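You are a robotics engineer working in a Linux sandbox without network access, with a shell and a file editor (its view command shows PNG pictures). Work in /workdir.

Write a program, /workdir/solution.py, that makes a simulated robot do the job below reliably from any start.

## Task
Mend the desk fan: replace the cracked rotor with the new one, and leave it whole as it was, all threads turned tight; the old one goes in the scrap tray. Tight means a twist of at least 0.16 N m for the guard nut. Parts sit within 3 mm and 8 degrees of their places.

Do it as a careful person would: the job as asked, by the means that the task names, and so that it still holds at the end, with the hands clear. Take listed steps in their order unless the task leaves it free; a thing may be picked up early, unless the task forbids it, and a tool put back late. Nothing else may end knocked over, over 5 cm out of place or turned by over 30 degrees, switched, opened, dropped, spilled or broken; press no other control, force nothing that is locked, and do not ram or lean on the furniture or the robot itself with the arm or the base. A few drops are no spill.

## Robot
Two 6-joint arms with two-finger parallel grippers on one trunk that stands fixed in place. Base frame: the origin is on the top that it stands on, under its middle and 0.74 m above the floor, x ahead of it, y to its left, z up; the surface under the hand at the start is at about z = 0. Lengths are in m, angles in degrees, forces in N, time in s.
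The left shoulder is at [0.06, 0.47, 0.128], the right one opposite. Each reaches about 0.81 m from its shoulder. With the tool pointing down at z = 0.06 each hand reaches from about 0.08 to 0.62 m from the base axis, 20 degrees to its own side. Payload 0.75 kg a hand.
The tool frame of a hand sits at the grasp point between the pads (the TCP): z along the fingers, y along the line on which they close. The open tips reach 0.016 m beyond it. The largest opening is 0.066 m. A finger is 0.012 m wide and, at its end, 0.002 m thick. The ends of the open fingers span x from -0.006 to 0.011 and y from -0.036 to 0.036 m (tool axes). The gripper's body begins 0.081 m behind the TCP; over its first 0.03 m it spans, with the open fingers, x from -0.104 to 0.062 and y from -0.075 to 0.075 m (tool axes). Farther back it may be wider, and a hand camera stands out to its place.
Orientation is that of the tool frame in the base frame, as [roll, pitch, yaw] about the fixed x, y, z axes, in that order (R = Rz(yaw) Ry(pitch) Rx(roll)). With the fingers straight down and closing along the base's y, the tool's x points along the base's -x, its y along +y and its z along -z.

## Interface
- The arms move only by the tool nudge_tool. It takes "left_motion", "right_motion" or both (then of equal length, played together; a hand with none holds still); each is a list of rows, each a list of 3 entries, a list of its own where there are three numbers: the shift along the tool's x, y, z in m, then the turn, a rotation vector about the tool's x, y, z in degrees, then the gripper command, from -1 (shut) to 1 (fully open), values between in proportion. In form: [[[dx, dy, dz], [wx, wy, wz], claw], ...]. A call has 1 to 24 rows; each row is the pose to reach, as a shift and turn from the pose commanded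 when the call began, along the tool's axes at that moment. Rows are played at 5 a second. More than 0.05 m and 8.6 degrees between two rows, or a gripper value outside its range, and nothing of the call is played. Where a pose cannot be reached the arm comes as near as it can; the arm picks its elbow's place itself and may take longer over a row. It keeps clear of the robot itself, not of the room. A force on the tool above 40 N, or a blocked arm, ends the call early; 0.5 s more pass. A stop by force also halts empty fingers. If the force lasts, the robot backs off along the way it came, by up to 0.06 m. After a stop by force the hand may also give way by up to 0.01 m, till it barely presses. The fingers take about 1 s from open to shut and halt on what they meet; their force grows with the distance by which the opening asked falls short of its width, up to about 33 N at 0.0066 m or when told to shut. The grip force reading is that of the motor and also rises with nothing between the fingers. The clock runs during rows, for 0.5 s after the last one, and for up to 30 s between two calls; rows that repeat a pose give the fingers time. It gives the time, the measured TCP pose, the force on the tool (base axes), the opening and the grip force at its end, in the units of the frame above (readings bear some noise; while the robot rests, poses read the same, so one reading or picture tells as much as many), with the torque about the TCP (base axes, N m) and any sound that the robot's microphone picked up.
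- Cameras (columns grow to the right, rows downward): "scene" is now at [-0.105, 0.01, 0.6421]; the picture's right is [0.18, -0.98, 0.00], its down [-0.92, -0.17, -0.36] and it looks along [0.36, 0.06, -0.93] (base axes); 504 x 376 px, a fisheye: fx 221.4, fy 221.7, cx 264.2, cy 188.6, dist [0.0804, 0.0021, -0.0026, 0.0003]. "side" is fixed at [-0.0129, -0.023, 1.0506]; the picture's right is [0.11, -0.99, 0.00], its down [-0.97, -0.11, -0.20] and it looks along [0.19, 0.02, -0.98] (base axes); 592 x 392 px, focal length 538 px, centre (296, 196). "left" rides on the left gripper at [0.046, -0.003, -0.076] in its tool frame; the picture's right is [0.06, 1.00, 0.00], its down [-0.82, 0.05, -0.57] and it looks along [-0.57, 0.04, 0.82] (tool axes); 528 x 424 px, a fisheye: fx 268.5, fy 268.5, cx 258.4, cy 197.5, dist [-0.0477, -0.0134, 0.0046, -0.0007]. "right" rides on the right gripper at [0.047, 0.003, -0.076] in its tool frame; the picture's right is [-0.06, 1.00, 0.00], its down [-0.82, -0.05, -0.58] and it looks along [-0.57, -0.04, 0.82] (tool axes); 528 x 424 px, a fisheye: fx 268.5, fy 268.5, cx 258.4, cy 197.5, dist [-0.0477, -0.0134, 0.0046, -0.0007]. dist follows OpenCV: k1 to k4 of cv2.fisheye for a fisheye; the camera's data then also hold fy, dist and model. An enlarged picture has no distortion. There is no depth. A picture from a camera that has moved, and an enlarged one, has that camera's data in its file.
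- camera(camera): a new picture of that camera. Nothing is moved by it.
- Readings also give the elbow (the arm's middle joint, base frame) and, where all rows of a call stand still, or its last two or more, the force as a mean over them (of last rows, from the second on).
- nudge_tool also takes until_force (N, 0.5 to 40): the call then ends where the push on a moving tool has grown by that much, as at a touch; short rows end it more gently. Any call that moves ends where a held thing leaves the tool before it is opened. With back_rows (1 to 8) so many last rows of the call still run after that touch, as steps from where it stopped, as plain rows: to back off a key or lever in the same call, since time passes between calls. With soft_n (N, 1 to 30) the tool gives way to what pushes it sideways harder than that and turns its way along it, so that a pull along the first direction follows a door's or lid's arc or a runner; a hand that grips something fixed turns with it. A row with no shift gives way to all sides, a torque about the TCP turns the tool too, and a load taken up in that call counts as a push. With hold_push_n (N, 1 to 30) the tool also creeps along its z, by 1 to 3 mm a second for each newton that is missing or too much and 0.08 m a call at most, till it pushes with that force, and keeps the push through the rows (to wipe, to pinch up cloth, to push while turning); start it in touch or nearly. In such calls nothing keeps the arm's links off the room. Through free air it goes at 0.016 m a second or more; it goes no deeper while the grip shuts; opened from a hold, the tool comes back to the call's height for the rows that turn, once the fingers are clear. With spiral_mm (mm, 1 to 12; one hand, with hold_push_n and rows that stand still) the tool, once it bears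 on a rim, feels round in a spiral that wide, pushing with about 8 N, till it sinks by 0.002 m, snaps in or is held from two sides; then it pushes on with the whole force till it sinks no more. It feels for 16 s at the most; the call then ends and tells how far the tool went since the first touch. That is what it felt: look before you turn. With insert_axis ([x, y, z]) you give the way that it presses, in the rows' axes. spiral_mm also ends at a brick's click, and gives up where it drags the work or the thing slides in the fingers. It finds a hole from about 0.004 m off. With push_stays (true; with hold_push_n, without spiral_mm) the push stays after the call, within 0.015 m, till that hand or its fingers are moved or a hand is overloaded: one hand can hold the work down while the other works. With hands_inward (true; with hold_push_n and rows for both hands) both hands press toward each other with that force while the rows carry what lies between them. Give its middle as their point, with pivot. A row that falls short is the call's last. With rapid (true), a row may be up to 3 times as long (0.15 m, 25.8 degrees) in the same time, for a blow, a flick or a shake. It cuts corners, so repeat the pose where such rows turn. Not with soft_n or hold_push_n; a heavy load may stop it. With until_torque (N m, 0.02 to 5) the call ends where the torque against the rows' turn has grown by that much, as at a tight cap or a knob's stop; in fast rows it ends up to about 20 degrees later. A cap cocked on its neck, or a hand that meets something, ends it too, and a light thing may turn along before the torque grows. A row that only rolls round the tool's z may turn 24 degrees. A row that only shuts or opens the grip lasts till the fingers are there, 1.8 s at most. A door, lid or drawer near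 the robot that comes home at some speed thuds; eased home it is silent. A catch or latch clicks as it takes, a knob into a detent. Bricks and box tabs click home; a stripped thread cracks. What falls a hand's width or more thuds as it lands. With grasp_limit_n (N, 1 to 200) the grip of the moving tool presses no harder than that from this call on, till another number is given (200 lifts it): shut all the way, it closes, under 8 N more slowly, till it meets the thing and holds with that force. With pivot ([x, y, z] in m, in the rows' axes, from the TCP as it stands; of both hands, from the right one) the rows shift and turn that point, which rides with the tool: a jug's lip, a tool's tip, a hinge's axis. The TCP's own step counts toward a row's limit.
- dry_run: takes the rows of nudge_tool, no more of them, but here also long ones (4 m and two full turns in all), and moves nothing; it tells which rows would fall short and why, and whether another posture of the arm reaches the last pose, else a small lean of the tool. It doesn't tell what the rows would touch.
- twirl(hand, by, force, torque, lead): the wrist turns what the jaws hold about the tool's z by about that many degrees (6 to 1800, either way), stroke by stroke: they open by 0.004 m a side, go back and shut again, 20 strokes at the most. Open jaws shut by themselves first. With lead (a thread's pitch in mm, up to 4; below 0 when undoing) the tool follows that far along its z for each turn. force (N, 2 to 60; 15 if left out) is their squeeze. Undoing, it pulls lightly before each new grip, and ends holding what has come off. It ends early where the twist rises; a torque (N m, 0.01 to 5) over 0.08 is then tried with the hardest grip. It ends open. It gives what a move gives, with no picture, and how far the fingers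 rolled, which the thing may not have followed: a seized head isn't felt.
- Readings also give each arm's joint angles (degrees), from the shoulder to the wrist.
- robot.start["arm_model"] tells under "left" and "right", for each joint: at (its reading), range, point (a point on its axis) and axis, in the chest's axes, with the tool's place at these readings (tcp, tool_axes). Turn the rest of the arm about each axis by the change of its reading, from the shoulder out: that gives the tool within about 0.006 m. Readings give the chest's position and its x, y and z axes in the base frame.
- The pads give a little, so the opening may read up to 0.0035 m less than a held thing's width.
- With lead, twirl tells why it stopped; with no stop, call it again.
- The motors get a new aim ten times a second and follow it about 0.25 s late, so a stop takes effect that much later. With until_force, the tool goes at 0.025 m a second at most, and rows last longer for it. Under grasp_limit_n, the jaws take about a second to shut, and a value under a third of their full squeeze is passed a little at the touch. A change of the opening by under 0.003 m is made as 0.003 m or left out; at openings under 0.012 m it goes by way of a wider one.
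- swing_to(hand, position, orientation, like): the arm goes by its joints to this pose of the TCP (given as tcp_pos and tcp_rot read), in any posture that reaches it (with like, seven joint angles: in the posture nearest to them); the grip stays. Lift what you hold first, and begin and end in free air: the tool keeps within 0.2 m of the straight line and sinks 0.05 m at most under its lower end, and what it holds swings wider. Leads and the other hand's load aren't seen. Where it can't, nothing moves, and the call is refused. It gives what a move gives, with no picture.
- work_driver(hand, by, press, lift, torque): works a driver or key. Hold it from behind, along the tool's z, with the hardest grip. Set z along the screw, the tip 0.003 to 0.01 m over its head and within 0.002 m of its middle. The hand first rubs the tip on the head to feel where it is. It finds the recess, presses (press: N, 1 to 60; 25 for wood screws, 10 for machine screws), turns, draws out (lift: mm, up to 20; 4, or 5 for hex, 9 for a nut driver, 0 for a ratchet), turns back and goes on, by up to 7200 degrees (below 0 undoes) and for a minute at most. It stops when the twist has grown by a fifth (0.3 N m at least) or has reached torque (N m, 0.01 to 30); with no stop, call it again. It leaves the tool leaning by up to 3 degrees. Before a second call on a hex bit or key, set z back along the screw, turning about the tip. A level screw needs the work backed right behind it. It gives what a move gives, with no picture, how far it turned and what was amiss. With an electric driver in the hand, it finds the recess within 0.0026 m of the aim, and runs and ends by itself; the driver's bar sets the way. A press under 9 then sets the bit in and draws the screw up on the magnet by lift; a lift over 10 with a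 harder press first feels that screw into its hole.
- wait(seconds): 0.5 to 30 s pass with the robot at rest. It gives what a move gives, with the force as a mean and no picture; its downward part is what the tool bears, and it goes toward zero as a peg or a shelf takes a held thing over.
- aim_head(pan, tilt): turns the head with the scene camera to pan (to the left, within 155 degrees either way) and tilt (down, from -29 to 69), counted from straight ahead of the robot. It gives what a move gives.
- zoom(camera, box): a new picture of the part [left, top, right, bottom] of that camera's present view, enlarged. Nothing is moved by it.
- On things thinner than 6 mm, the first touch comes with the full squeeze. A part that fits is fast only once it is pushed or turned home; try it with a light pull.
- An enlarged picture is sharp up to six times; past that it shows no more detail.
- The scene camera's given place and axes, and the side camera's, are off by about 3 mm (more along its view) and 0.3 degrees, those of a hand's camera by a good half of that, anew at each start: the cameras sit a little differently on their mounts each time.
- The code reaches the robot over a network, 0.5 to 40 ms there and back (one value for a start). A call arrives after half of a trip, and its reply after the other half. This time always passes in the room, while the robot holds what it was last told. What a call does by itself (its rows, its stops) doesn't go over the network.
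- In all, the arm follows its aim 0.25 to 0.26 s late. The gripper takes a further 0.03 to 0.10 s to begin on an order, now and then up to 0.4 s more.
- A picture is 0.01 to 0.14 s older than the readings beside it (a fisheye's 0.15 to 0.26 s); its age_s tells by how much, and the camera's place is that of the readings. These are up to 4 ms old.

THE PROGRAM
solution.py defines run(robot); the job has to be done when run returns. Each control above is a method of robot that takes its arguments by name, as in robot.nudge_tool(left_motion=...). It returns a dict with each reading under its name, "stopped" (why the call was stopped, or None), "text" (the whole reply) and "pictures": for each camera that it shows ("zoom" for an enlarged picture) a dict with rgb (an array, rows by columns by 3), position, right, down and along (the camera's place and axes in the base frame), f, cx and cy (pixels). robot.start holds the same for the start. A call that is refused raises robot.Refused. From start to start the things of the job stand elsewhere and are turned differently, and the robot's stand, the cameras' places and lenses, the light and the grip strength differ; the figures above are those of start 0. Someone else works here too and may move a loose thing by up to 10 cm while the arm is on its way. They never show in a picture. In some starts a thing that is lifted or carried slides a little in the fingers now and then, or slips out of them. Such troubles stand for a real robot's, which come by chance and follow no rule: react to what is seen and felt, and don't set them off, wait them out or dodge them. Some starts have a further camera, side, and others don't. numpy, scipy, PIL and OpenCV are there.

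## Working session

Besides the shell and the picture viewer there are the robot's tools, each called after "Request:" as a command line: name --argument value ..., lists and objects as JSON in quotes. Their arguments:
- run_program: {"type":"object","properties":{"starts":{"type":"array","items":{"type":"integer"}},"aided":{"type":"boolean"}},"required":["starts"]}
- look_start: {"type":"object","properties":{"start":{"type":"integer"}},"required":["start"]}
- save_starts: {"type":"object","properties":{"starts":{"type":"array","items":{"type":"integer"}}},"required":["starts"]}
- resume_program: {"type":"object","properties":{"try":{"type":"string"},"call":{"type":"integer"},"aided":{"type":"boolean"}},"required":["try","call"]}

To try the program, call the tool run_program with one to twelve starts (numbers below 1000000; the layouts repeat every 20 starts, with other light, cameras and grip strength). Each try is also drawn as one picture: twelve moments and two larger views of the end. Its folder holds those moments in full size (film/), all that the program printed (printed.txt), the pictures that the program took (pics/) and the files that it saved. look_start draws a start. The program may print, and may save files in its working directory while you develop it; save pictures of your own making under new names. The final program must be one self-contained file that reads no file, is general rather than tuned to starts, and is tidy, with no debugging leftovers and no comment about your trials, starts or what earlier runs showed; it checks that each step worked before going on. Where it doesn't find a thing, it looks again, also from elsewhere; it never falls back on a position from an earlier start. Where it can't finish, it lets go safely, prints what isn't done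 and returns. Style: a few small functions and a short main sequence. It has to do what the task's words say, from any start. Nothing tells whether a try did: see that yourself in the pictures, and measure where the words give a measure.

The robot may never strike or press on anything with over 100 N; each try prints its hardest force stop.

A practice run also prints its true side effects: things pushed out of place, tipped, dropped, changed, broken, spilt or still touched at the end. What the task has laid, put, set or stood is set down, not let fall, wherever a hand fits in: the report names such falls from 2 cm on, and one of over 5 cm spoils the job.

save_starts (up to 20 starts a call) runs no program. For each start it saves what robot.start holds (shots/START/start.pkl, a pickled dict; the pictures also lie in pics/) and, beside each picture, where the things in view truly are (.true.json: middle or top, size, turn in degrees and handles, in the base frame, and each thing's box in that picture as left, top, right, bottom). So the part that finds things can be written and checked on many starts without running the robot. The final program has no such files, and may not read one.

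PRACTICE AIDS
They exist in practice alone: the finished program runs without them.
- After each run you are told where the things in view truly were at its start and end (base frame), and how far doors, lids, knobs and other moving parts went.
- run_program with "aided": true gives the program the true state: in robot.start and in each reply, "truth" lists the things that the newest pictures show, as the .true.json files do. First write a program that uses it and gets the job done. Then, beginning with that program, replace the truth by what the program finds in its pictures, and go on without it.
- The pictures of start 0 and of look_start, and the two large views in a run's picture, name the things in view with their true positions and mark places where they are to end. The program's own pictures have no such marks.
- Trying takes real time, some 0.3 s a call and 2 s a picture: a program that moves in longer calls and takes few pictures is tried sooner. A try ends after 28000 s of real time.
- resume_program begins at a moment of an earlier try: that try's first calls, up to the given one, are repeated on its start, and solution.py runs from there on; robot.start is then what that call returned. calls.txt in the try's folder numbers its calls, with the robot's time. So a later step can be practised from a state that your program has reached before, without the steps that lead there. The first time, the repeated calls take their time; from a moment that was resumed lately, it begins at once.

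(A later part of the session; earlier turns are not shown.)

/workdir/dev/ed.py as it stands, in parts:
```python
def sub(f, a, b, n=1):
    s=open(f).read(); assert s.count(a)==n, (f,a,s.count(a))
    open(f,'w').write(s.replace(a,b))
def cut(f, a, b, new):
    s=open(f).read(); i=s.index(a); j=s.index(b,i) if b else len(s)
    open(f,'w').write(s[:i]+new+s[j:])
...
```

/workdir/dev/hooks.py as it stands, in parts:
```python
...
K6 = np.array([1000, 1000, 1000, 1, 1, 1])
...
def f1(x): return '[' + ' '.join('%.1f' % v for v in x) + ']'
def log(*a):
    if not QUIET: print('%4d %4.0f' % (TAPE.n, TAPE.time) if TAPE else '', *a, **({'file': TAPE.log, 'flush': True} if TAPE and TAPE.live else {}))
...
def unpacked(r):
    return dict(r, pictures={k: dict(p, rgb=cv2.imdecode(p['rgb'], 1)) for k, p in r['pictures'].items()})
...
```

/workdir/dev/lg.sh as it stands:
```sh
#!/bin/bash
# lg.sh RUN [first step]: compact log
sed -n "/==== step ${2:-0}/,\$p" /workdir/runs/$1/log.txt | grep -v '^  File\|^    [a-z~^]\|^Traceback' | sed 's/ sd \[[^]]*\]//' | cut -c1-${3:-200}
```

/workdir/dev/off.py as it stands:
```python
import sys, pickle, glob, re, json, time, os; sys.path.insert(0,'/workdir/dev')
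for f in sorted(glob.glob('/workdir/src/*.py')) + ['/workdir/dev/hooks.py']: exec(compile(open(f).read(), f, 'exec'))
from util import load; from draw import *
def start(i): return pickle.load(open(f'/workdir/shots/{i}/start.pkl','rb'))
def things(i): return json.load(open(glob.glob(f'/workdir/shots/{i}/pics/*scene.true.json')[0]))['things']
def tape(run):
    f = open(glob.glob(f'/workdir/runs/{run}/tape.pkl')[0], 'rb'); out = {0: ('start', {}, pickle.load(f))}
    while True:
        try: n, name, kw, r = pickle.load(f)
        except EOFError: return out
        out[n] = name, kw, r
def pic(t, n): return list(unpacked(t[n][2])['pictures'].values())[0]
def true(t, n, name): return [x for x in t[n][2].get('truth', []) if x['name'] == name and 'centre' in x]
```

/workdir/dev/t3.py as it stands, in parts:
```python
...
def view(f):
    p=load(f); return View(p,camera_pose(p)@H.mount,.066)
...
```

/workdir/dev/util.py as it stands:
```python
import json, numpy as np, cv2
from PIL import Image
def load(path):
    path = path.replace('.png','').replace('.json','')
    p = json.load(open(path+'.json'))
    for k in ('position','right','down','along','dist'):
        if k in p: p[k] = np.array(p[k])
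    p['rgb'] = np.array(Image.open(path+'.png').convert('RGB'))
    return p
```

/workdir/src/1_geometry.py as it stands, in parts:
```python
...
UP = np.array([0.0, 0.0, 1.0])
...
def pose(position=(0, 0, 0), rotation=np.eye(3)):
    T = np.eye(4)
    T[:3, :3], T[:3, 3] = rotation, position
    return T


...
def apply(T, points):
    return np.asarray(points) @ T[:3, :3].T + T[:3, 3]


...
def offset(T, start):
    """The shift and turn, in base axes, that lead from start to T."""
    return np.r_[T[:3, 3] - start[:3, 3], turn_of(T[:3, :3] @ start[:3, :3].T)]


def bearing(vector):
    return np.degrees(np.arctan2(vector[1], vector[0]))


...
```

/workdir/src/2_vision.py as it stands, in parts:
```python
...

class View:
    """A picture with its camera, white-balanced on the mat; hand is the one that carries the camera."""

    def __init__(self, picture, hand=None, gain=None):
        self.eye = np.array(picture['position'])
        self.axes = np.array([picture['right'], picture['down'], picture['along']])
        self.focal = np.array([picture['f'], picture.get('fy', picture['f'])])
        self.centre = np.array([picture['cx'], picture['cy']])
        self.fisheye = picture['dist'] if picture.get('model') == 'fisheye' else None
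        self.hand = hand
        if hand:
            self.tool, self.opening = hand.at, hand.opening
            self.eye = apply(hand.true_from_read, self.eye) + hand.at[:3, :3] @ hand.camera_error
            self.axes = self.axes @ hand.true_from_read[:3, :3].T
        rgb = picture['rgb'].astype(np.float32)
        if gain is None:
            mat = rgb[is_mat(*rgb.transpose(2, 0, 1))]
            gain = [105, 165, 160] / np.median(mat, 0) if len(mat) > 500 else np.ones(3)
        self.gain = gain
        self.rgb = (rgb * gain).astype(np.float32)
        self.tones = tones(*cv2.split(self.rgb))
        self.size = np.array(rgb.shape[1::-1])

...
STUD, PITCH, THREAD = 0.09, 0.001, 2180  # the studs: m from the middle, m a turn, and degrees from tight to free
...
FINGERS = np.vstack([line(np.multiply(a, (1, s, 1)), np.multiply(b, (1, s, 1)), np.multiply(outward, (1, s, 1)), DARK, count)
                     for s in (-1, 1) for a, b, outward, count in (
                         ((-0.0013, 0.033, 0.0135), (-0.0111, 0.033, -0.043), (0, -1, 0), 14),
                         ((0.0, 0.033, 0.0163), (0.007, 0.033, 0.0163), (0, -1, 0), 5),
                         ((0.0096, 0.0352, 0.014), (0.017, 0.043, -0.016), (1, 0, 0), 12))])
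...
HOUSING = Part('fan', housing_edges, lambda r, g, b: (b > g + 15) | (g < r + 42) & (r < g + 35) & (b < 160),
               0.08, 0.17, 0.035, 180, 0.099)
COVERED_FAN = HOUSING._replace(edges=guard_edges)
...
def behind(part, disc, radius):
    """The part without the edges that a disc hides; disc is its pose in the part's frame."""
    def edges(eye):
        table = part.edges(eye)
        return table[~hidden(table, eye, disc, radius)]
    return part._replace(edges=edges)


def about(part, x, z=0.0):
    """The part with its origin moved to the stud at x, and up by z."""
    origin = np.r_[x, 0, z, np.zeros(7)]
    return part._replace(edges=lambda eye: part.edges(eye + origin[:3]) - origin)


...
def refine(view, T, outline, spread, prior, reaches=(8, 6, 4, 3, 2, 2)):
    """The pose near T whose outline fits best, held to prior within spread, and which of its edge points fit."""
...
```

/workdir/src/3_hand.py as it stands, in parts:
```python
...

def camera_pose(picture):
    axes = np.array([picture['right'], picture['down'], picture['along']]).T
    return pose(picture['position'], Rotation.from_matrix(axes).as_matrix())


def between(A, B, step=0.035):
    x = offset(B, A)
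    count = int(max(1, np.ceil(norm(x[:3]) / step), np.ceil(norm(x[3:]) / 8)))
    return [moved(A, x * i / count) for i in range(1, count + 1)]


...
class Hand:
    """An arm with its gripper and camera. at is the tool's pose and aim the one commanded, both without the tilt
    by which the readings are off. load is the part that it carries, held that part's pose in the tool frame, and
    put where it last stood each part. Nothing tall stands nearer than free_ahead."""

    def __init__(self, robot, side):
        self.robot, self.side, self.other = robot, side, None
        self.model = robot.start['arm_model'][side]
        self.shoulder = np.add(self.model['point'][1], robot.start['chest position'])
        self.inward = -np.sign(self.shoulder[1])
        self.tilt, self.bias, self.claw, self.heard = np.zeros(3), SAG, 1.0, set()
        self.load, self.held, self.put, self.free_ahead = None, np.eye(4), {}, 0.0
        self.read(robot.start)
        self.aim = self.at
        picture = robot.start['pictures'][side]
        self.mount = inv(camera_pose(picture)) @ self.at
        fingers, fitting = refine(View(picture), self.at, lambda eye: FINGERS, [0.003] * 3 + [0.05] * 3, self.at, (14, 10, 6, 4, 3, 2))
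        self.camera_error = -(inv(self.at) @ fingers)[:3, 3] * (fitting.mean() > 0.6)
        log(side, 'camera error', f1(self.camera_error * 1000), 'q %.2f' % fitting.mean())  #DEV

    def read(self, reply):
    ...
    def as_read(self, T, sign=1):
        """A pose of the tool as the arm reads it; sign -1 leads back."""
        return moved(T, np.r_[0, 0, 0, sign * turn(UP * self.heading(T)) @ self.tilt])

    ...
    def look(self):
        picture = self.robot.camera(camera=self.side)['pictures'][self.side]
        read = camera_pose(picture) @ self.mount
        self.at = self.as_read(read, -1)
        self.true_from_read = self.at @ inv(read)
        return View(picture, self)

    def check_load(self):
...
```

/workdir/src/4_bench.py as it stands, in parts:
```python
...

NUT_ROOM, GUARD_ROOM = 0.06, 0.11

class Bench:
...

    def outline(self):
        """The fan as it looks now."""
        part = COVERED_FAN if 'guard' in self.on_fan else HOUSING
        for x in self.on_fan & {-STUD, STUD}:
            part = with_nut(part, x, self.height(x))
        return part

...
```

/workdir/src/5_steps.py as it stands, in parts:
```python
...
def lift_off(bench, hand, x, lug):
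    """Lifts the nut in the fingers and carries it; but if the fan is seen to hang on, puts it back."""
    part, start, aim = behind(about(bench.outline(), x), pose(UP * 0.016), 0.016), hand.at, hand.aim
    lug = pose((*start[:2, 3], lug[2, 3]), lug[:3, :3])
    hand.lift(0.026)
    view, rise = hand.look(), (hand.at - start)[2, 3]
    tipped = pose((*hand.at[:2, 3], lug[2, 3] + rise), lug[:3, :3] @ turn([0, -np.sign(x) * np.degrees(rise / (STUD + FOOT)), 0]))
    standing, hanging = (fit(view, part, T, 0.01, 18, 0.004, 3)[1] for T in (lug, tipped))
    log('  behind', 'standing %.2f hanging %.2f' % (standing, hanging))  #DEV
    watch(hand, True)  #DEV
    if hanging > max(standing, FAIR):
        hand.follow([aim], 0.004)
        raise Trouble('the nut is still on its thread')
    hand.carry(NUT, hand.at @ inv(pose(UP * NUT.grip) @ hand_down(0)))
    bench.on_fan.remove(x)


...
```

```bash
cd /workdir; dev/lg.sh 050_start17 6 200 | awk '$1>=473 && $1<=490 || $1>=618 && $1<=621 || $1>=702 && $1<=705' | grep -v "fit "; python3 - <<'EOF'
exec(open('/workdir/dev/off.py').read())
t = tape('050_start17')
for n in range(484, 492):
    name, kw, r = t[n]
    print(n, name, {k: r.get('right_' + k) for k in ('tcp_pos', 'tcp_rot', 'force', 'wrist_torque', 'opening', 'joint angles')} if name == 'nudge_tool' else '')
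EOF
for r in runs/050_start* runs/045_start*; do echo $r; grep -A1 "misfit" $r/log.txt | grep -v "^--" | awk '/misfit/{m=$0; next} {print m, $0}' | sed 's/ *[0-9]* *[0-9]* *true//; s/[][(),'"'"']//g' | grep nut | cut -c1-170; done
```

```text
 473  668   settle 3 [0.0 -0.4 -1.4 -0.1 0.1 -0.0] bias [1.1 1.5 3.3 0.4 -0.3 -0.2]
 474  669     sink [4.4] [342.4 -119.7 129.8] [-4.2 -3.9  1.6]
 475  670     sink [1.8] [343.2 -120.0 128.0] [ -9.  -10.7   1.1]
 476  671     sink [0.0] [343.2 -119.8 128.0] [-6.4 -8.4  7.7]
 478  671     true [('k fan', [0.33, -0.035, 0.053], -82.0, 0), ('d nut', [0.342, -0.124, 0.113], 81.0, 6)]
 479  674   settle 1 [0.2 0.1 0.8 0.2 -0.1 0.3] bias [1.2 1.6 3.9 0.5 -0.3 0.0]
 482  678   settle 2 [0.2 -0.2 1.3 0.0 -0.1 -0.1] bias [1.1 0.4 3.1 0.3 -0.2 -0.2]
 483  679     sink [3.1] [344.7 -117.8 129.7] [-0.6  0.1  3.3]
 484  680     sink [1.0] [344.9 -117.8 128.7] [-2.  -1.   8.1]
 486  680     true [('k fan', [0.33, -0.035, 0.053], -82.0, 0), ('d nut', [0.344, -0.122, 0.113], 82.0, 5)]
 488  684   !! nudge_tool ['stopped in row 13 (right hand): the force on the tool passed its limit at 40 N (the readings are from after the stop); the commanded pose is now the measured one']
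 488  684 TROUBLE doing up the right nut stopped in row 13 (right hand): the force on the tool passed its limit at 40 N (the readings are from after the stop); the commanded pose is now the measured o
 618  896   settle 1 [0.0 0.1 0.6 -0.3 -0.1 -0.0] bias [0.1 -1.1 3.9 -0.4 -0.3 0.1]
 619  897     sink [3.0] [315.4 51.7 124.4] [-4.3  6.5  0.9]
 620  898     sink [0.0] [315.5 51.7 124.4] [-5.6  8.6  5.1]
 702  998   settle 1 [-0.1 0.4 -0.3 -0.0 -0.0 0.0] bias [-0.0 -1.1 2.5 -0.3 -0.2 -0.0]
 703  999     sink [5.1] [315.8 50.6 124.2] [-1.3  3.   3.9]
 704 1000     sink [0.0] [315.9 50.6 124.2] [ 1.2 -2.1 10.6]
484 nudge_tool {'tcp_pos': [0.3449, -0.1178, 0.1287], 'tcp_rot': [178.8, -0.6, 37.0], 'force': [-2.0, -1.0, 8.1], 'wrist_torque': [-0.12, 0.09, -0.01], 'opening': 0.0241, 'joint angles': [51.6, 19.9, 0.0, 81.9, -1.4, 77.8, -165.1]}
485 camera 
486 camera 
487 nudge_tool {'tcp_pos': [0.3449, -0.1177, 0.1286], 'tcp_rot': [178.7, -0.5, 37.0], 'force': [-8.3, -8.9, 7.2], 'wrist_torque': [0.16, -0.2, 0.01], 'opening': 0.0241, 'joint angles': [51.6, 20.1, 0.0, 81.7, -1.4, 78.1, -165.1]}
488 nudge_tool {'tcp_pos': [0.3452, -0.1197, 0.127], 'tcp_rot': [-179.6, -1.3, -70.9], 'force': [3.0, 4.0, 2.5], 'wrist_torque': [0.14, -0.18, -0.07], 'opening': 0.0241, 'joint angles': [51.5, 20.2, 0.0, 81.8, -1.4, 78.4, -57.4]}
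489 nudge_tool {'tcp_pos': [0.3453, -0.1197, 0.1271], 'tcp_rot': [-179.5, -1.3, -70.8], 'force': [-3.2, -2.7, -4.2], 'wrist_torque': [-0.02, -0.2, -0.03], 'opening': 0.0241, 'joint angles': [51.5, 20.2, 0.0, 81.8, -1.4, 78.4, -57.5]}
490 nudge_tool {'tcp_pos': [0.3454, -0.1196, 0.1273], 'tcp_rot': [-179.5, -1.3, -70.8], 'force': [-2.4, -1.9, -3.2], 'wrist_torque': [0.03, -0.11, -0.04], 'opening': 0.0382, 'joint angles': [51.5, 20.2, 0.0, 81.8, -1.4, 78.4, -57.5]}
491 nudge_tool {'tcp_pos': [0.3454, -0.1196, 0.1285], 'tcp_rot': [-179.5, -1.3, -70.8], 'force': [-0.6, 0.9, -6.9], 'wrist_torque': [0.2, -0.15, -0.01], 'opening': 0.0382, 'joint angles': [51.5, 20.2, 0.0, 81.6, -1.4, 78.6, -57.5]}
runs/050_start10
runs/050_start14
 575  832   misfit -0.8 -0.7 -1.1  -6.2 -10.7   5.5 k fan 0.363 0.036 0.053 -108.0 0 d nut 0.335 -0.049 0.112 31.0 0
 690 1029   misfit 0.5 -0.0 -0.3 -4.9  3.4 10.3 k fan 0.364 0.038 0.053 -107.0 0 d nut 0.391 0.124 0.112 44.0 0
runs/050_start15
 490  689   misfit -0.4 1.2 -1.3 -5.3 -8.6 10.2 k fan 0.302 -0.082 0.053 -88.0 0 d nut 0.305 -0.172 0.112 61.0 0
 621  911   misfit 1.0 0.7 0.3 -13.3  23.3  -1.6 k fan 0.308 -0.077 0.053 -94.0 0 d nut 0.315 0.013 0.112 65.0 0
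runs/050_start16
 536  765   misfit 0.1 0.1 0.3 -1.7 -4.1  3.6 k fan 0.347 0.034 0.053 -69.0 0 d nut 0.38 -0.049 0.113 -95.0 0
 665  974   misfit -0.6 1.9 -0.6 -3.1  4.8  8.2 k fan 0.35 0.027 0.053 -72.0 0 d nut 0.323 0.113 0.113 103.0 6
 677  991   misfit 0.8 -1.0 -0.6 -2.7  4.4  7.  k fan 0.35 0.027 0.053 -72.0 0 d nut 0.325 0.111 0.113 103.0 5
runs/050_start17
 477  671   misfit -0.8 1.4 -1.2 -6.4 -8.4  7.7 k fan 0.33 -0.035 0.053 -82.0 0 d nut 0.342 -0.124 0.113 81.0 6
 485  680   misfit 0.1 -1.0 -0.5 -2.  -1.   8.1 k fan 0.33 -0.035 0.053 -82.0 0 d nut 0.344 -0.122 0.113 82.0 5
 621  898   misfit 0.2 1.9 1.4 -5.6  8.6  5.1 k fan 0.336 -0.036 0.053 -78.0 0 d nut 0.317 0.055 0.113 69.0 1
 629  907   misfit 0.3 1.8 1.3 -7.  10.7  4.9 k fan 0.336 -0.036 0.053 -78.0 0 d nut 0.317 0.055 0.113 68.0 1
 636  913   misfit 0.7 1.7 1.3 -8.  14.7 -0.1 k fan 0.336 -0.036 0.053 -78.0 0 d nut 0.317 0.055 0.113 68.0 1
 643  920   misfit 0.3 1.7 1.3 -3.3  7.   4.6 k fan 0.336 -0.036 0.053 -78.0 0 d nut 0.317 0.055 0.113 68.0 1
 705 1000   misfit -0.6 -0.8 0.5  1.2 -2.1 10.6 k fan 0.335 -0.034 0.053 -78.0 0 d nut 0.317 0.054 0.112 68.0 0
runs/050_start5
 517  779   misfit -0.4 1.3 0.0 -7.2 -9.5  5.  k fan 0.362 -0.023 0.053 -96.0 0 d nut 0.352 -0.113 0.112 57.0 0
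 653 1011   misfit -0.6 2.1 1.4 -12.3  16.    1.3 k fan 0.358 -0.034 0.053 -93.0 0 d nut 0.362 0.058 0.113 70.0 1
 660 1018   misfit -0.9 -0.6 0.8 -6.7 11.2  3.1 k fan 0.358 -0.034 0.053 -93.0 0 d nut 0.362 0.056 0.112 70.0 0
runs/045_start10
 533  828   misfit 1.8 -4.5 1.2  7.9 12.8 16.9 k fan 0.35 0.089 0.053 -61.0 0 d nut 0.396 0.013 0.114 56.0 9
 542  840   misfit 1.4 -4.7 4.5 -0.9 -1.1  4.3 k fan 0.35 0.089 0.053 -61.0 0 d nut 0.397 0.013 0.117 56.0 10
 553  856   misfit 1.5 -4.9 1.7  -9.  -13.5  -0.1 k fan 0.35 0.089 0.053 -61.0 0 d nut 0.397 0.013 0.114 56.0 9
 565  875   misfit 0.1 -3.7 1.6  9.  13.3 16.8 k fan 0.35 0.089 0.053 -61.0 0 d nut 0.396 0.012 0.114 56.0 9
 636  981   misfit 2.2 -4.2 1.4 -1.3 -2.1 10.  k fan 0.35 0.089 0.053 -61.0 0 d nut 0.395 0.013 0.114 54.0 10
 645  992   misfit 2.3 -4.7 1.6  -9.5 -14.9   0.2 k fan 0.35 0.089 0.053 -61.0 0 d nut 0.396 0.014 0.114 55.0 10
 653 1001   misfit 0.7 -5.0 1.7  9.8 15.7 15.9 k fan 0.35 0.089 0.053 -61.0 0 d nut 0.397 0.013 0.114 55.0 11
 668 1028   misfit 2.3 -4.4 1.8 -12.6 -17.5  -2.  k fan 0.35 0.089 0.053 -61.0 0 d nut 0.396 0.013 0.114 54.0 10
 731 1118   misfit 1.9 -3.9 1.2  4.3  7.3 10.4 k fan 0.35 0.089 0.053 -60.0 0 d nut 0.395 0.013 0.114 54.0 10
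 739 1128   misfit 2.1 -4.6 1.3 -11.  -15.3   0.4 k fan 0.35 0.089 0.053 -60.0 0 d nut 0.396 0.014 0.114 54.0 10
 747 1135   misfit 1.5 -4.6 1.8 -13.8 -18.2   0.2 k fan 0.35 0.089 0.053 -60.0 0 d nut 0.397 0.013 0.114 54.0 10
 759 1154   misfit 1.3 -5.4 1.7 -14.6 -21.3  -1.8 k fan 0.35 0.089 0.053 -60.0 0 d nut 0.397 0.014 0.114 54.0 10
 829 1259   misfit 1.6 -4.8 1.8 -13.9 -20.7  -2.6 k fan 0.35 0.089 0.053 -60.0 0 d nut 0.396 0.013 0.114 54.0 10
 841 1277   misfit 2.7 -5.5 2.3 -0.9 -2.   7.7 k fan 0.35 0.089 0.053 -60.0 0 d nut 0.397 0.015 0.114 54.0 10
 851 1292   misfit 1.0 -4.4 4.8 -4.8 -6.3  0.7 k fan 0.35 0.089 0.053 -60.0 0 d nut 0.397 0.013 0.116 54.0 9
 862 1308   misfit 1.1 -5.3 2.3  4.4  6.3 12.1 k fan 0.35 0.089 0.053 -60.0 0 d nut 0.398 0.014 0.114 54.0 7
 928 1405   misfit 1.5 -4.3 1.2 -14.1 -18.9  -3.4 k fan 0.35 0.089 0.053 -60.0 0 d nut 0.396 0.013 0.114 54.0 10
 940 1425   misfit 1.2 -5.1 1.4  7.7 11.6 11.  k fan 0.35 0.089 0.053 -60.0 0 d nut 0.397 0.013 0.114 54.0 10
 951 1441   misfit 1.8 -4.4 1.2 -10.8 -16.   -0.7 k fan 0.35 0.089 0.053 -60.0 0 d nut 0.395 0.013 0.114 55.0 10
 959 1450   misfit 1.0 -4.4 1.7 -13.2 -19.7  -2.2 k fan 0.35 0.089 0.053 -60.0 0 d nut 0.395 0.012 0.114 54.0 8
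runs/045_start11
 440  671   misfit -0.6 -1.7 0.7  -9.5 -17.1   3.3 k fan 0.235 -0.005 0.053 -37.0 0 d nut 0.307 -0.059 0.112 96.0 0
 449  682   misfit 0.6 -0.2 0.6 -6.3 -6.7  7.1 k fan 0.233 -0.004 0.053 -40.0 0 d nut 0.302 -0.061 0.112 93.0 0
 561  881   misfit -0.8 0.8 0.0 -3.4 13.7  3.2 k fan 0.234 -0.004 0.053 -37.0 0 d nut 0.162 0.05 0.112 106.0 0
runs/045_start12
 549  835   misfit 1.2 -2.8 -0.3  -7.9 -10.7   5.3 k fan 0.3 -0.019 0.053 -46.0 0 d nut 0.364 -0.08 0.113 82.0 6
 561  851   misfit -0.0 -0.4 -0.8 -0.6 -3.4  8.7 k fan 0.3 -0.019 0.053 -46.0 0 d nut 0.362 -0.083 0.113 82.0 6
 668 1039   misfit -0.4 -0.9 0.6 -7.8 15.6  4.8 k fan 0.302 -0.02 0.053 -46.0 0 d nut 0.24 0.045 0.112 80.0 0
runs/045_start13
 437  663   misfit -1.7 0.2 -0.5  -6.2 -11.5   9.4 k fan 0.317 -0.06 0.053 -106.0 0 d nut 0.292 -0.146 0.112 55.0 0
 445  672   misfit -1.0 -0.8 -0.8 -5.5 -7.4  6.2 k fan 0.313 -0.066 0.053 -106.0 0 d nut 0.287 -0.153 0.112 53.0 0
 551  865   misfit 0.6 -0.1 -0.4 -11.   17.3   1.3 k fan 0.307 -0.069 0.053 -111.0 0 d nut 0.339 0.016 0.112 33.0 0
runs/045_start14
 451  681   misfit 0.4 0.2 -1.3 -5.3 -6.9  3.2 k fan 0.389 0.028 0.053 -90.0 0 d nut 0.389 -0.062 0.113 24.0 7
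 562  878   misfit -1.1 0.5 2.6 -6.8  5.6  5.5 k fan 0.392 0.027 0.053 -89.0 0 d nut 0.391 0.117 0.114 44.0 8
 565  879   misfit -0.9 0.5 2.5 -3.8  3.6  9.7 k fan 0.392 0.027 0.053 -89.0 0 d nut 0.391 0.117 0.114 44.0 7
 568  880   misfit -0.7 0.3 2.2 -10.5  10.    9.2 k fan 0.392 0.027 0.053 -89.0 0 d nut 0.392 0.117 0.113 44.0 5
runs/045_start3
 429  644   misfit -0.4 1.1 -0.8 -1.4 -3.7 10.3 k fan 0.214 -0.035 0.053 -82.0 0 d nut 0.226 -0.124 0.112 71.0 0
 528  827   misfit -0.2 -4.4 1.3 -2.2  4.   7.1 k fan 0.235 -0.046 0.053 -100.0 0 d nut 0.254 0.039 0.113 93.0 1
 535  834   misfit 1.3 -1.0 1.6 -1.5  3.2  7.3 k fan 0.235 -0.046 0.053 -100.0 0 d nut 0.254 0.043 0.113 92.0 1
 544  844   misfit 1.4 -0.5 1.6 -4.2  9.4  4.8 k fan 0.235 -0.046 0.053 -100.0 0 d nut 0.254 0.043 0.113 92.0 1
 554  858   misfit -0.9 -0.4 0.9 -5.6 13.7  2.1 k fan 0.236 -0.044 0.053 -101.0 0 d nut 0.253 0.045 0.112 93.0 0
runs/045_start4
 457  681   misfit 1.1 1.5 2.1 -9.3 -9.7  5.6 k fan 0.352 -0.049 0.053 -82.0 0 d nut 0.362 -0.137 0.113 75.0 1
 464  687   misfit -0.6 -0.7 1.3 -6.7 -7.6  8.2 k fan 0.351 -0.049 0.053 -82.0 0 d nut 0.363 -0.138 0.112 74.0 0
 565  862   misfit -1.0 -2.1 1.0 -9.4 15.7 -0.8 k fan 0.352 -0.048 0.053 -81.0 0 d nut 0.337 0.039 0.113 62.0 1
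 574  873   misfit 1.0 0.2 -0.1 -10.6  18.7   0.8 k fan 0.351 -0.047 0.053 -81.0 0 d nut 0.338 0.042 0.112 61.0 0
runs/045_start9
 435  648   misfit -0.5 -2.2 1.8 -4.2 -6.2  6.7 k fan 0.314 -0.005 0.053 -51.0 0 d nut 0.371 -0.074 0.112 84.0 0
 447  667   misfit 0.6 -2.2 1.2  -8.5 -11.7  -0.5 k fan 0.315 -0.009 0.053 -53.0 0 d nut 0.369 -0.08 0.112 81.0 0
 460  686   misfit -0.8 -0.7 1.0 -11.1 -14.    1.4 k fan 0.318 -0.013 0.053 -53.0 0 d nut 0.372 -0.085 0.112 80.0 0
 566  878   misfit -0.7 0.4 -0.3 -7.7 14.1  5.4 k fan 0.322 -0.012 0.053 -54.0 0 d nut 0.269 0.06 0.112 88.0 0
```

```bash
cd /workdir; python3 - <<'EOF'
exec(open('/workdir/dev/off.py').read())
t = tape('050_start17')
p = unpacked(t[0][2])['pictures']['left']; r = t[0][2]
mount = inv(camera_pose(p)) @ pose(r['left_tcp_pos'], Rotation.from_euler('xyz', r['left_tcp_rot'], degrees=True).as_matrix())
for n in list(range(613, 631)) + list(range(700, 706)):
    name, kw, r = t[n]
    if name == 'nudge_tool': print(n, len(kw['left_motion']), *[r.get('left_' + k) for k in ('tcp_pos', 'tcp_rot', 'force', 'joint angles')])
    else:
        T = camera_pose(r['pictures']['left']) @ mount; print(n, 'cam', T[:3, 3], Rotation.from_matrix(T[:3, :3]).as_euler('xyz', degrees=True).round(1))
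EOF
```

```text
613 8 [0.3169, 0.0504, 0.136] [-179.3, 1.0, -170.7] [1.1, 0.0, 4.8] [58.8, 27.2, 0.0, 68.9, -0.7, 82.9, 68.1]
614 cam [0.317  0.0507 0.1362] [-179.3    1.1 -170.7]
615 5 [0.3164, 0.0505, 0.1343] [-179.2, -0.6, -73.6] [-4.5, 6.4, 0.0] [58.8, 27.4, 0.0, 68.9, -0.6, 82.9, 165.2]
616 8 [0.3165, 0.0515, 0.1309] [-178.7, -1.2, -72.8] [-3.0, 4.8, 1.3] [58.9, 26.7, 0.0, 70.6, -1.0, 81.1, 166.2]
617 cam [0.3163 0.0532 0.1312] [-178.6   -1.1  -72.7]
618 8 [0.3156, 0.0517, 0.1274] [-178.8, -0.8, -72.3] [-3.9, 8.0, -0.1] [59.0, 27.0, 0.0, 70.9, -1.0, 81.0, 166.8]
619 2 [0.3154, 0.0517, 0.1244] [-178.9, -0.4, -72.3] [-4.3, 6.5, 0.9] [59.0, 27.4, 0.0, 70.9, -1.0, 81.0, 166.8]
620 2 [0.3155, 0.0517, 0.1244] [-178.9, -0.4, -72.3] [-5.6, 8.6, 5.1] [59.0, 27.4, 0.0, 70.9, -1.0, 81.0, 166.8]
621 cam [0.3153 0.0532 0.1244] [-178.8   -0.4  -72.2]
622 cam [0.3153 0.0532 0.1244] [-178.8   -0.4  -72.2]
623 9 [0.3151, 0.0518, 0.1326] [-178.7, -1.3, -72.3] [0.9, 1.9, 4.3] [59.0, 26.4, 0.0, 70.9, -1.0, 81.1, 166.8]
624 cam [0.3149 0.0538 0.1325] [-178.7   -1.2  -72.3]
625 8 [0.3154, 0.0512, 0.1271] [-178.8, -0.9, -72.3] [-4.2, 6.5, 1.0] [59.0, 27.0, 0.0, 71.0, -1.0, 80.8, 166.8]
626 8 [0.3156, 0.0515, 0.1267] [-178.8, -0.9, -72.3] [-6.1, 10.4, -0.8] [59.0, 26.9, 0.0, 71.1, -1.0, 80.7, 166.8]
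627 2 [0.3158, 0.0517, 0.1244] [-178.8, -0.6, -72.3] [-8.0, 12.8, -0.9] [59.0, 27.2, 0.0, 71.1, -1.0, 80.7, 166.8]
628 2 [0.3159, 0.0517, 0.1244] [-178.8, -0.6, -72.3] [-7.0, 10.7, 4.9] [59.0, 27.3, 0.0, 71.1, -1.0, 80.7, 166.8]
629 cam [0.3157 0.0531 0.1244] [-178.8   -0.6  -72.2]
630 cam [0.3157 0.0531 0.1244] [-178.8   -0.6  -72.2]
700 8 [0.3156, 0.0511, 0.1322] [-178.9, -1.1, -72.7] [0.2, 0.4, 4.1] [59.0, 26.8, 0.0, 70.3, -0.8, 81.5, 166.4]
701 cam [0.3153 0.0526 0.1323] [-178.8   -1.   -72.7]
702 8 [0.3159, 0.0511, 0.1293] [-178.8, -1.1, -72.4] [1.4, -1.5, 5.7] [59.0, 26.9, 0.0, 70.7, -0.9, 81.0, 166.7]
703 2 [0.3158, 0.0506, 0.1242] [-178.9, -0.6, -72.4] [-1.3, 3.0, 3.9] [59.0, 27.4, 0.0, 70.7, -0.9, 80.9, 166.7]
704 2 [0.3159, 0.0506, 0.1242] [-178.9, -0.6, -72.4] [1.2, -2.1, 10.6] [59.0, 27.4, 0.0, 70.7, -0.9, 80.9, 166.7]
705 cam [0.3156 0.0524 0.1247] [-178.8   -0.6  -72.3]
```

```bash
cd /workdir; cat > dev/e_mount.py <<'EOF'
exec(open('/workdir/dev/off.py').read())
def tcp(r, s): return pose(r[s + '_tcp_pos'], Rotation.from_euler('xyz', r[s + '_tcp_rot'], degrees=True).as_matrix())
t = tape(sys.argv[1])
for s in ('left', 'right'):
    T0 = tcp(t[0][2], s); C0 = camera_pose(t[0][2]['pictures'][s]); mount = inv(C0) @ T0
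    print(s, 'start cam in tool', (inv(T0) @ C0)[:3, 3] * 1000)
    last = T0; rows = []
    for n in range(1, len(t)):
        name, kw, r = t[n]
        if s + '_tcp_pos' in r: last = tcp(r, s); j = r[s + '_joint angles']
        elif name == 'camera' and kw['camera'] == s:
            C = camera_pose(r['pictures'][s]); d = offset(C @ mount, last) * K6
            rows.append((n, bearing(last[:, 0]), d, last, C))
    for n, b, d, last, C in sorted(rows, key=lambda r: r[1])[::int(sys.argv[2])]: print(n, '%5.0f' % b, 'base', f1(d), 'cam in tool', f1((inv(last) @ C)[:3, 3] * 1000), 'pos', f1(last[:3, 3] * 1000))
EOF
python3 dev/e_mount.py 050_start17 3
```

```text
left start cam in tool [ 47.0306  -2.1791 -76.6006]
122  -175 base [0.1 0.2 -0.2 -0.0 0.0 0.0] cam in tool [46.9 -1.9 -76.4] pos [307.7 36.1 141.7]
614  -171 base [0.1 0.3 0.2 0.0 -0.1 -0.0] cam in tool [47.0 -1.9 -76.7] pos [316.9 50.4 136.0]
694  -168 base [0.3 0.1 0.2 -0.1 0.0 0.0] cam in tool [46.7 -2.1 -76.8] pos [318.7 51.0 185.1]
714  -100 base [-0.1 1.4 -0.1 0.1 0.0 0.2] cam in tool [45.8 -2.0 -76.4] pos [316.0 50.9 125.2]
747  -100 base [-0.1 1.2 0.3 0.1 -0.0 0.1] cam in tool [46.0 -1.9 -76.9] pos [311.9 57.7 122.3]
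190   -73 base [-0.2 1.7 0.2 0.1 -0.0 0.0] cam in tool [45.4 -2.5 -76.8] pos [313.3 46.6 155.2]
701   -73 base [-0.3 1.5 0.1 0.1 -0.0 0.0] cam in tool [45.6 -2.3 -76.6] pos [315.6 51.1 132.2]
637   -72 base [-0.6 1.5 0.3 0.1 -0.0 -0.0] cam in tool [45.6 -2.0 -76.8] pos [316.2 51.7 124.3]
632   -72 base [-0.4 1.7 0.2 0.1 -0.1 0.1] cam in tool [45.4 -2.2 -76.8] pos [315.3 52.2 129.9]
624   -72 base [-0.2 2.0 -0.1 0.1 -0.0 0.0] cam in tool [45.2 -2.6 -76.5] pos [315.1 51.8 132.6]
643   -72 base [-0.1 1.6 0.1 0.1 0.0 0.0] cam in tool [45.6 -2.6 -76.7] pos [315.6 51.5 124.3]
155   -46 base [-0.6 1.7 0.0 0.1 0.0 0.0] cam in tool [45.5 -2.9 -76.6] pos [310.9 42.7 122.4]
183   -46 base [-0.5 1.8 0.3 0.0 -0.0 -0.1] cam in tool [45.4 -3.0 -76.9] pos [313.2 46.9 127.6]
323    64 base [-1.5 0.4 0.7 0.0 0.1 0.0] cam in tool [46.3 -3.7 -77.0] pos [164.7 235.0 63.0]
304    92 base [-1.5 -0.0 0.2 -0.0 0.1 0.0] cam in tool [47.0 -3.6 -76.8] pos [319.7 -34.7 152.3]
284    93 base [-1.3 -0.0 0.4 0.1 0.1 0.0] cam in tool [46.8 -3.5 -77.0] pos [322.7 -34.8 121.3]
600   146 base [-0.5 -0.2 0.1 0.0 -0.0 0.0] cam in tool [47.4 -2.7 -76.7] pos [367.7 260.4 82.1]
691   146 base [-0.6 -0.0 0.1 0.0 0.0 -0.0] cam in tool [47.5 -2.5 -76.8] pos [374.2 261.2 44.9]
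211   147 base [-0.5 -0.2 0.1 -0.0 0.0 0.1] cam in tool [47.3 -2.6 -76.7] pos [372.0 263.0 62.9]
right start cam in tool [ 45.6931   2.8148 -74.9954]
14  -177 base [0.1 -0.0 -0.0 -0.0 -0.0 0.0] cam in tool [45.6 2.8 -74.9] pos [324.1 -140.6 165.9]
229  -172 base [0.2 -0.1 0.1 -0.0 0.0 -0.1] cam in tool [45.5 2.8 -75.1] pos [326.8 -35.8 136.9]
402  -172 base [0.0 -0.1 0.1 -0.0 -0.0 -0.0] cam in tool [45.7 2.8 -75.1] pos [333.8 -37.3 176.9]
437  -170 base [-0.1 -0.2 0.2 -0.1 0.0 -0.1] cam in tool [45.7 2.7 -75.2] pos [330.8 -31.6 157.0]
422  -170 base [0.0 -0.2 0.1 -0.1 0.0 -0.1] cam in tool [45.7 2.7 -75.2] pos [330.5 -30.7 147.4]
467  -170 base [0.0 -0.5 0.1 0.0 0.0 0.0] cam in tool [45.7 2.3 -75.1] pos [343.6 -119.5 143.1]
459  -160 base [-0.0 -0.3 -0.1 0.0 -0.0 -0.0] cam in tool [45.9 2.6 -74.8] pos [342.1 -366.7 44.4]
89  -160 base [0.1 -0.5 0.3 -0.0 0.0 -0.0] cam in tool [45.7 2.4 -75.3] pos [334.7 -367.0 68.8]
359  -132 base [0.0 -0.8 -0.1 0.0 -0.0 -0.1] cam in tool [46.3 2.4 -75.0] pos [224.9 -298.5 56.3]
377  -122 base [0.3 -0.7 0.3 0.1 -0.0 0.0] cam in tool [46.2 2.2 -75.2] pos [330.8 -28.6 99.4]
367  -122 base [0.6 -0.6 0.2 -0.1 -0.1 0.0] cam in tool [45.9 2.0 -75.1] pos [330.3 -29.6 123.2]
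408  -103 base [0.7 -0.8 0.0 0.0 -0.1 -0.1] cam in tool [46.4 2.1 -75.0] pos [117.2 -155.3 83.6]
411  -100 base [0.7 -0.5 -0.0 0.0 0.0 -0.0] cam in tool [46.1 2.0 -74.9] pos [119.2 -146.1 43.1]
550    11 base [1.2 0.3 0.3 0.1 0.0 0.0] cam in tool [47.0 2.8 -75.2] pos [349.3 -119.0 127.8]
558    11 base [1.1 0.2 0.0 0.1 0.1 0.0] cam in tool [46.9 3.0 -75.0] pos [350.5 -118.5 127.9]
534    11 base [1.6 0.3 0.1 0.1 -0.0 0.0] cam in tool [47.3 3.0 -75.0] pos [347.6 -118.1 131.0]
480    37 base [1.2 0.8 -0.2 0.1 0.1 -0.0] cam in tool [47.1 3.0 -74.8] pos [344.8 -118.1 136.3]
470    37 base [1.1 0.4 -0.3 0.1 0.1 -0.0] cam in tool [46.8 3.3 -74.6] pos [342.0 -122.5 136.8]
69    66 base [0.6 0.9 0.1 0.1 0.1 -0.0] cam in tool [46.7 3.2 -75.1] pos [331.1 -134.4 131.7]
78    66 base [0.7 0.7 -0.1 0.0 0.1 -0.1] cam in tool [46.6 3.4 -74.9] pos [332.2 -134.7 132.9]
22    72 base [0.9 0.7 0.1 0.1 0.1 -0.1] cam in tool [46.6 3.6 -75.1] pos [321.2 -135.0 126.0]
273   129 base [0.7 -0.3 0.6 -0.0 0.1 0.1] cam in tool [45.5 3.3 -75.9] pos [265.7 -81.0 115.5]
```

```bash
cd /workdir; cat dev/ed.py; python3 - <<'EOF'
exec(open('/workdir/dev/ed.py').read())
sub(V if 'class View' in open(V).read() else G, '''            self.tool, self.opening = hand.at, hand.opening
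            self.eye = apply(hand.true_from_read, self.eye) + hand.at[:3, :3] @ hand.camera_error
            self.axes = self.axes @ hand.true_from_read[:3, :3].T
''', '''            self.tool, self.opening, self.eye = hand.at, hand.opening, apply(hand.at, hand.eye)
            self.axes = self.axes @ (hand.as_read(hand.at) @ inv(hand.at))[:3, :3]
''')
cut(H, 'def camera_pose(picture):', 'def between(', '')
sub(H, '''        picture = robot.start['pictures'][side]
        self.mount = inv(camera_pose(picture)) @ self.at
        fingers, fitting = refine(View(picture), self.at, lambda eye: FINGERS, [0.003] * 3 + [0.05] * 3, self.at, (14, 10, 6, 4, 3, 2))
        self.camera_error = -(inv(self.at) @ fingers)[:3, 3] * (fitting.mean() > 0.6)
        log(side, 'camera error', f1(self.camera_error * 1000), 'q %.2f' % fitting.mean())  #DEV
''', '''        view = View(robot.start['pictures'][side])
        fingers, fitting = refine(view, self.at, lambda eye: FINGERS, [0.003] * 3 + [0.05] * 3, self.at, (14, 10, 6, 4, 3, 2))
        self.eye = apply(inv(fingers if fitting.mean() > 0.6 else self.at), view.eye)
        log(side, 'camera at', f1(self.eye * 1000), f1(apply(inv(self.at), view.eye) * 1000), 'q %.2f' % fitting.mean())  #DEV
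''')
sub(H, '''        picture = self.robot.camera(camera=self.side)['pictures'][self.side]
        read = camera_pose(picture) @ self.mount
        self.at = self.as_read(read, -1)
        self.true_from_read = self.at @ inv(read)
        return View(picture, self)
''', '''        return View(self.robot.camera(camera=self.side)['pictures'][self.side], self)
''')
sub(H, '''by which the readings are off. load is the part that it carries, held that part's pose in the tool frame, and
    put where it last stood each part. Nothing tall stands nearer than free_ahead."""''', '''by which the readings are off. eye is the camera's place in the tool frame, as the fingers in its picture show it.
    load is the part that it carries, held that part's pose in the tool frame, and put where it last stood each part.
    Nothing tall stands nearer than free_ahead."""''')
sub(B, 'NUT_ROOM, GUARD_ROOM = 0.06, 0.11', 'NUT_ROOM, GUARD_ROOM = 0.06, 0.125')
sub(B, '''    def outline(self):
        """The fan as it looks now."""
        part = COVERED_FAN if 'guard' in self.on_fan else HOUSING
        for x in self.on_fan & {-STUD, STUD}:''', '''    def outline(self, studs=(-STUD, STUD)):
        """The fan as it looks now, with the nuts that are on these studs."""
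        part = COVERED_FAN if 'guard' in self.on_fan else HOUSING
        for x in self.on_fan.intersection(studs):''')
sub(S, 'behind(about(bench.outline(), x), pose(UP * 0.016), 0.016)', 'behind(about(bench.outline([-x]), x), pose(UP * 0.016), 0.016)')
EOF
cat >> dev/hooks.py <<'EOF'
def camera_pose(picture):
    axes = np.array([picture['right'], picture['down'], picture['along']]).T
    return pose(picture['position'], Rotation.from_matrix(axes).as_matrix())
EOF
python3 - <<'EOF'
exec(open('/workdir/dev/off.py').read())
for s in ('left', 'right'):
    m = start(0)['arm_model'][s]; A = np.array(m['tool_axes'])
    print(s, 'roll axis in tool', A @ (np.array(m['point'][6]) - m['tcp']), A @ m['axis'][6], '|', A.T @ (np.array(m['point'][6]) - m['tcp']))
EOF
dev/lg.sh 050_start14 5 200 | grep -v "sink\|fit .* S " | head -60
```

```text
def sub(f, a, b, n=1):
    s=open(f).read(); assert s.count(a)==n, (f,a,s.count(a))
    open(f,'w').write(s.replace(a,b))
def cut(f, a, b, new):
    s=open(f).read(); i=s.index(a); j=s.index(b,i) if b else len(s)
    open(f,'w').write(s[:i]+new+s[j:])
G,V,H,B,S=(f'/workdir/src/{n}.py' for n in ('1_geometry','2_vision','3_hand','4_bench','5_steps'))
left roll axis in tool [ 0.      0.0001 -0.095 ] [-0.0008  0.     -1.    ] | [-0.0016  0.0001 -0.095 ]
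right roll axis in tool [ 0.0001  0.     -0.095 ] [0.0008 0.     1.    ] | [-0.0015  0.     -0.095 ]
 414  597 ==== step 5 fitting the guard
 426  614   fit fan l q 1.00 n 180 d [-4.0 -1.1 -1.4 -0.5 -0.1 0.3] at [363.1 35.2 97.6] y-109 t0.5 TRUE [364.0 38.0 53.0] y-109.0 t0
 426  614   tilt left [-0.1 -0.6 0.0]
 427  617   settle 1 [-0.3 0.2 0.5 -0.2 0.1 0.0] bias [-0.1 -0.4 3.1 -0.3 -0.3 -0.1]
 428  617   fit fan l q 0.98 n 173 d [-0.4 0.2 0.7 0.0 -0.2 -0.0] at [362.6 36.1 98.3] y-109 t0.2 TRUE [364.0 38.0 53.0] y-109.0 t0
 432  624   fit guard l q 0.87 n 184 d [-2.5 -0.6 -1.0 -0.0 -0.2 -0.1] at [152.5 117.3 3.0] y-170 t0.2 TRUE [155.0 120.0 9.0] y-170.0 t0
 432  624   tilt left [0.1 -0.7 0.0]
 433  627   settle 1 [-0.7 -0.3 -1.2 0.1 0.4 0.1] bias [-0.6 -0.6 2.3 -0.2 -0.0 -0.1]
 434  627   fit guard l q 0.94 n 164 d [-0.3 0.1 0.2 0.1 0.1 -0.2] at [152.0 117.5 3.1] y-170 t0.1 TRUE [155.0 120.0 9.0] y-170.0 t0
 435  629   settle 1 [0.3 0.7 -1.2 0.1 0.0 -0.2] bias [-0.4 -0.2 1.5 -0.1 0.0 -0.2]
 439  633   fit guard l q 0.94 n 126 d [-0.1 -0.4 1.1 -0.1 0.0 0.1] at [153.0 110.1 27.9] y-170 t3.6 TRUE [155.0 114.0 32.0] y-170.0 t4
 439  633   tilt left [-0.1 -0.6 0.0]
 442  639   fit guard l q 0.91 n 132 d [-0.6 0.2 -1.5 0.1 0.4 3.5] at [360.9 35.0 137.6] y-105 t1.3 TRUE [362.0 37.0 142.0] y-105.0 t1
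 444  644   settle 2 [0.2 -0.1 0.4 0.0 0.0 0.1] bias [0.2 0.1 3.6 -0.3 -0.2 -0.2]
 445  644   fit guard l q 0.89 n 132 d [-0.1 0.0 -0.0 0.0 -0.1 0.1] at [362.4 35.9 127.5] y-109 t0.3 TRUE [363.0 38.0 132.0] y-109.0 t0
 445  644   fit fan l q 0.63 n 153 d [0.5 0.0 -0.2 -0.0 0.0 0.0] at [363.1 36.1 98.1] y-109 t0.1 TRUE [364.0 38.0 53.0] y-109.0 t0
 450  655   settle 5 [-0.6 -0.3 1.8 -0.3 -0.2 0.2] bias [0.2 -2.0 7.6 -1.0 -0.6 0.2]
 453  656   fit guard l q 0.85 n 131 d [0.3 -0.1 -1.0 -0.1 -0.0 3.8] at [364.3 35.5 109.3] y-105 t0.1 TRUE [365.0 38.0 114.0] y-105.0 t0
 453  656   rel [1.2 -0.6 11.2 -0.0 0.0 3.7] [-12.5  18.   -1.2]
 453  656 TROUBLE fitting the guard the guard stands on its studs
 461  668   free ahead 0.303
 461  668   spot [156.0 115.0 0.0] margin 0.010
 464  675   fit guard l q 0.94 n 131 d [0.1 0.1 0.0 -0.0 0.1 -0.0] at [154.8 115.5 49.6] y-157 t0.2 TRUE [157.0 118.0 54.0] y-157.0 t0
 466  679   settle 2 [-0.3 0.1 -1.8 0.2 0.2 -0.1] bias [-0.4 -1.3 2.3 -0.3 -0.1 0.1]
 475  688   down [-0.3 0.2 0.2 0.8 0.0 -0.1] [ 0.2 -1.3 24.3]
 482  695     true [('k fan', [0.364, 0.038, 0.053], -109.0, 0), ('guard', [0.157, 0.119, 0.009], -157.0, 0)]
 495  715   fit fan l q 0.99 n 180 d [-4.8 -0.6 -1.5 0.2 -0.0 0.3] at [363.1 36.0 97.5] y-109 t0.2 TRUE [364.0 38.0 53.0] y-109.0 t0
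 495  715   tilt left [0.0 -0.5 0.0]
 498  722   settle 3 [0.5 -0.1 -1.3 0.3 0.2 -0.1] bias [0.1 -1.0 5.5 -0.6 -0.3 -0.0]
 499  722   fit fan l q 0.98 n 173 d [-0.2 0.2 0.8 -0.1 -0.2 -0.0] at [362.9 36.0 98.3] y-109 t0.2 TRUE [364.0 38.0 53.0] y-109.0 t0
 503  729   fit guard l q 0.89 n 184 d [-2.8 -1.4 -0.1 -0.3 -0.1 0.2] at [155.1 115.7 3.9] y-157 t0.3 TRUE [157.0 119.0 9.0] y-157.0 t0
 503  729   tilt left [0.0 -0.8 0.0]
 505  734   settle 2 [0.5 -0.2 -0.8 0.2 0.1 0.2] bias [0.3 -1.7 2.2 -0.2 -0.0 0.2]
 506  734   fit guard l q 0.94 n 164 d [-0.1 -0.1 0.2 0.0 0.0 -0.1] at [154.9 115.9 4.1] y-157 t0.0 TRUE [157.0 119.0 9.0] y-157.0 t0
 508  739   settle 2 [-0.4 0.3 -0.6 -0.1 0.1 -0.1] bias [0.2 -0.8 0.7 -0.3 0.0 0.1]
 512  742   fit guard l q 0.94 n 125 d [0.8 -0.1 0.1 0.2 0.1 -0.0] at [156.2 109.9 26.5] y-158 t3.2 TRUE [158.0 113.0 31.0] y-157.0 t3
 512  742   tilt left [0.0 -0.5 0.0]
 514  748   fit guard l q 0.92 n 131 d [-1.3 0.5 -3.5 0.7 1.5 7.6] at [359.8 37.0 137.7] y-101 t2.0 TRUE [361.0 39.0 142.0] y-101.0 t2
 517  755   settle 3 [0.3 0.2 1.0 -0.2 -0.0 0.2] bias [0.7 -1.2 6.6 -0.6 -0.4 -0.0]
 518  755   fit guard l q 0.90 n 131 d [-0.1 -0.1 -0.0 0.1 -0.1 0.1] at [362.2 35.6 127.1] y-109 t0.3 TRUE [363.0 38.0 132.0] y-109.0 t0
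 518  755   fit fan l q 0.65 n 153 d [-0.2 -0.1 -1.1 0.0 0.1 -0.0] at [362.8 35.9 97.2] y-109 t0.1 TRUE [364.0 38.0 53.0] y-109.0 t0
 524  768   settle 5 [-0.5 -0.3 1.5 0.0 -0.1 0.0] bias [-0.3 -1.2 5.9 -0.5 -0.4 0.2]
 530  772   fit guard l q 0.85 n 130 d [0.2 -0.1 0.1 -0.7 -0.5 -0.0] at [363.3 34.9 99.0] y-109 t0.2 TRUE [364.0 37.0 104.0] y-109.0 t0
 530  772   rel [0.5 -1.0 1.9 -0.1 0.1 -0.1] [  9.3 -12.9  17.2]
 539  781   fit guard l q 0.95 n 168 d [0.9 -1.2 2.3 -0.1 0.1 -0.0] at [363.7 34.7 99.4] y-109 t0.2 TRUE [364.0 37.0 104.0] y-109.0 t0
 539  781   rel [0.8 1.2 2.2 -0.1 -0.1 -0.0]
 540  781     true [('k fan', [0.364, 0.038, 0.053], -109.0, 0), ('guard', [0.364, 0.037, 0.104], -109.0, 0)]
 540  781 ==== step 6 doing up the right nut
 553  800   fit nut r q 1.00 n 48 d [2.8 1.3 -5.2 0.0 -0.0 0.0] at [171.9 -86.6 -5.2] y-16 t0.0 TRUE [170.0 -87.0 8.0] y-117.0 t0
 555  804   settle 2 [-0.6 0.8 -1.0 0.0 0.2 0.0] bias [0.1 0.7 2.4 0.2 0.0 -0.1]
 556  804   fit nut r q 1.00 n 48 d [-0.7 -1.0 2.0 -0.0 -0.0 -0.0] at [171.2 -87.6 -3.1] y-16 t0.0 TRUE [170.0 -87.0 8.0] y-117.0 t0
 557  806   settle 1 [-0.1 -0.4 -0.9 -0.1 0.1 0.1] bias [0.0 0.5 1.8 0.2 0.1 -0.0]
 561  810   fit nut r q 1.00 n 29 d [0.3 0.1 -0.6 -0.0 0.0 -0.0] at [172.8 -82.1 19.2] y-16 t3.1 TRUE [172.0 -82.0 30.0] y-118.0 t3
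 564  817   fit nut r q 1.00 n 29 d [-0.2 0.1 0.3 -0.0 -0.0 -0.0] at [337.9 -49.1 162.6] y-109 t0.2 TRUE [338.0 -51.0 173.0] y150.0 t0
 564  817   fit fan r q 0.82 n 156 d [-0.6 3.2 -3.6 -0.0 0.0 -2.1] at [335.7 -46.8 95.4] y-111 t0.0 TRUE [364.0 38.0 53.0] y-109.0 t0
 564  817   tilt right [-1.2 0.5 0.0]
 565  820   settle 1 [-0.6 0.1 1.0 0.1 -0.3 -0.2] bias [-0.4 0.6 2.5 0.2 -0.1 -0.1]
 566  820   fit nut r q 1.00 n 29 d [0.0 -0.1 -0.1 -0.0 -0.0 0.0] at [336.5 -46.7 130.0] y-111 t0.2 TRUE [336.0 -48.0 141.0] y148.0 t1
 566  820   fit fan r q 0.76 n 99 d [0.3 -0.1 -0.3 0.1 -0.3 0.1] at [336.0 -46.9 95.1] y-111 t0.3 TRUE [364.0 38.0 53.0] y-109.0 t0
 567  822   settle 1 [0.1 0.3 1.4 0.3 -0.1 -0.1] bias [-0.4 0.8 3.4 0.4 -0.2 -0.2]
```

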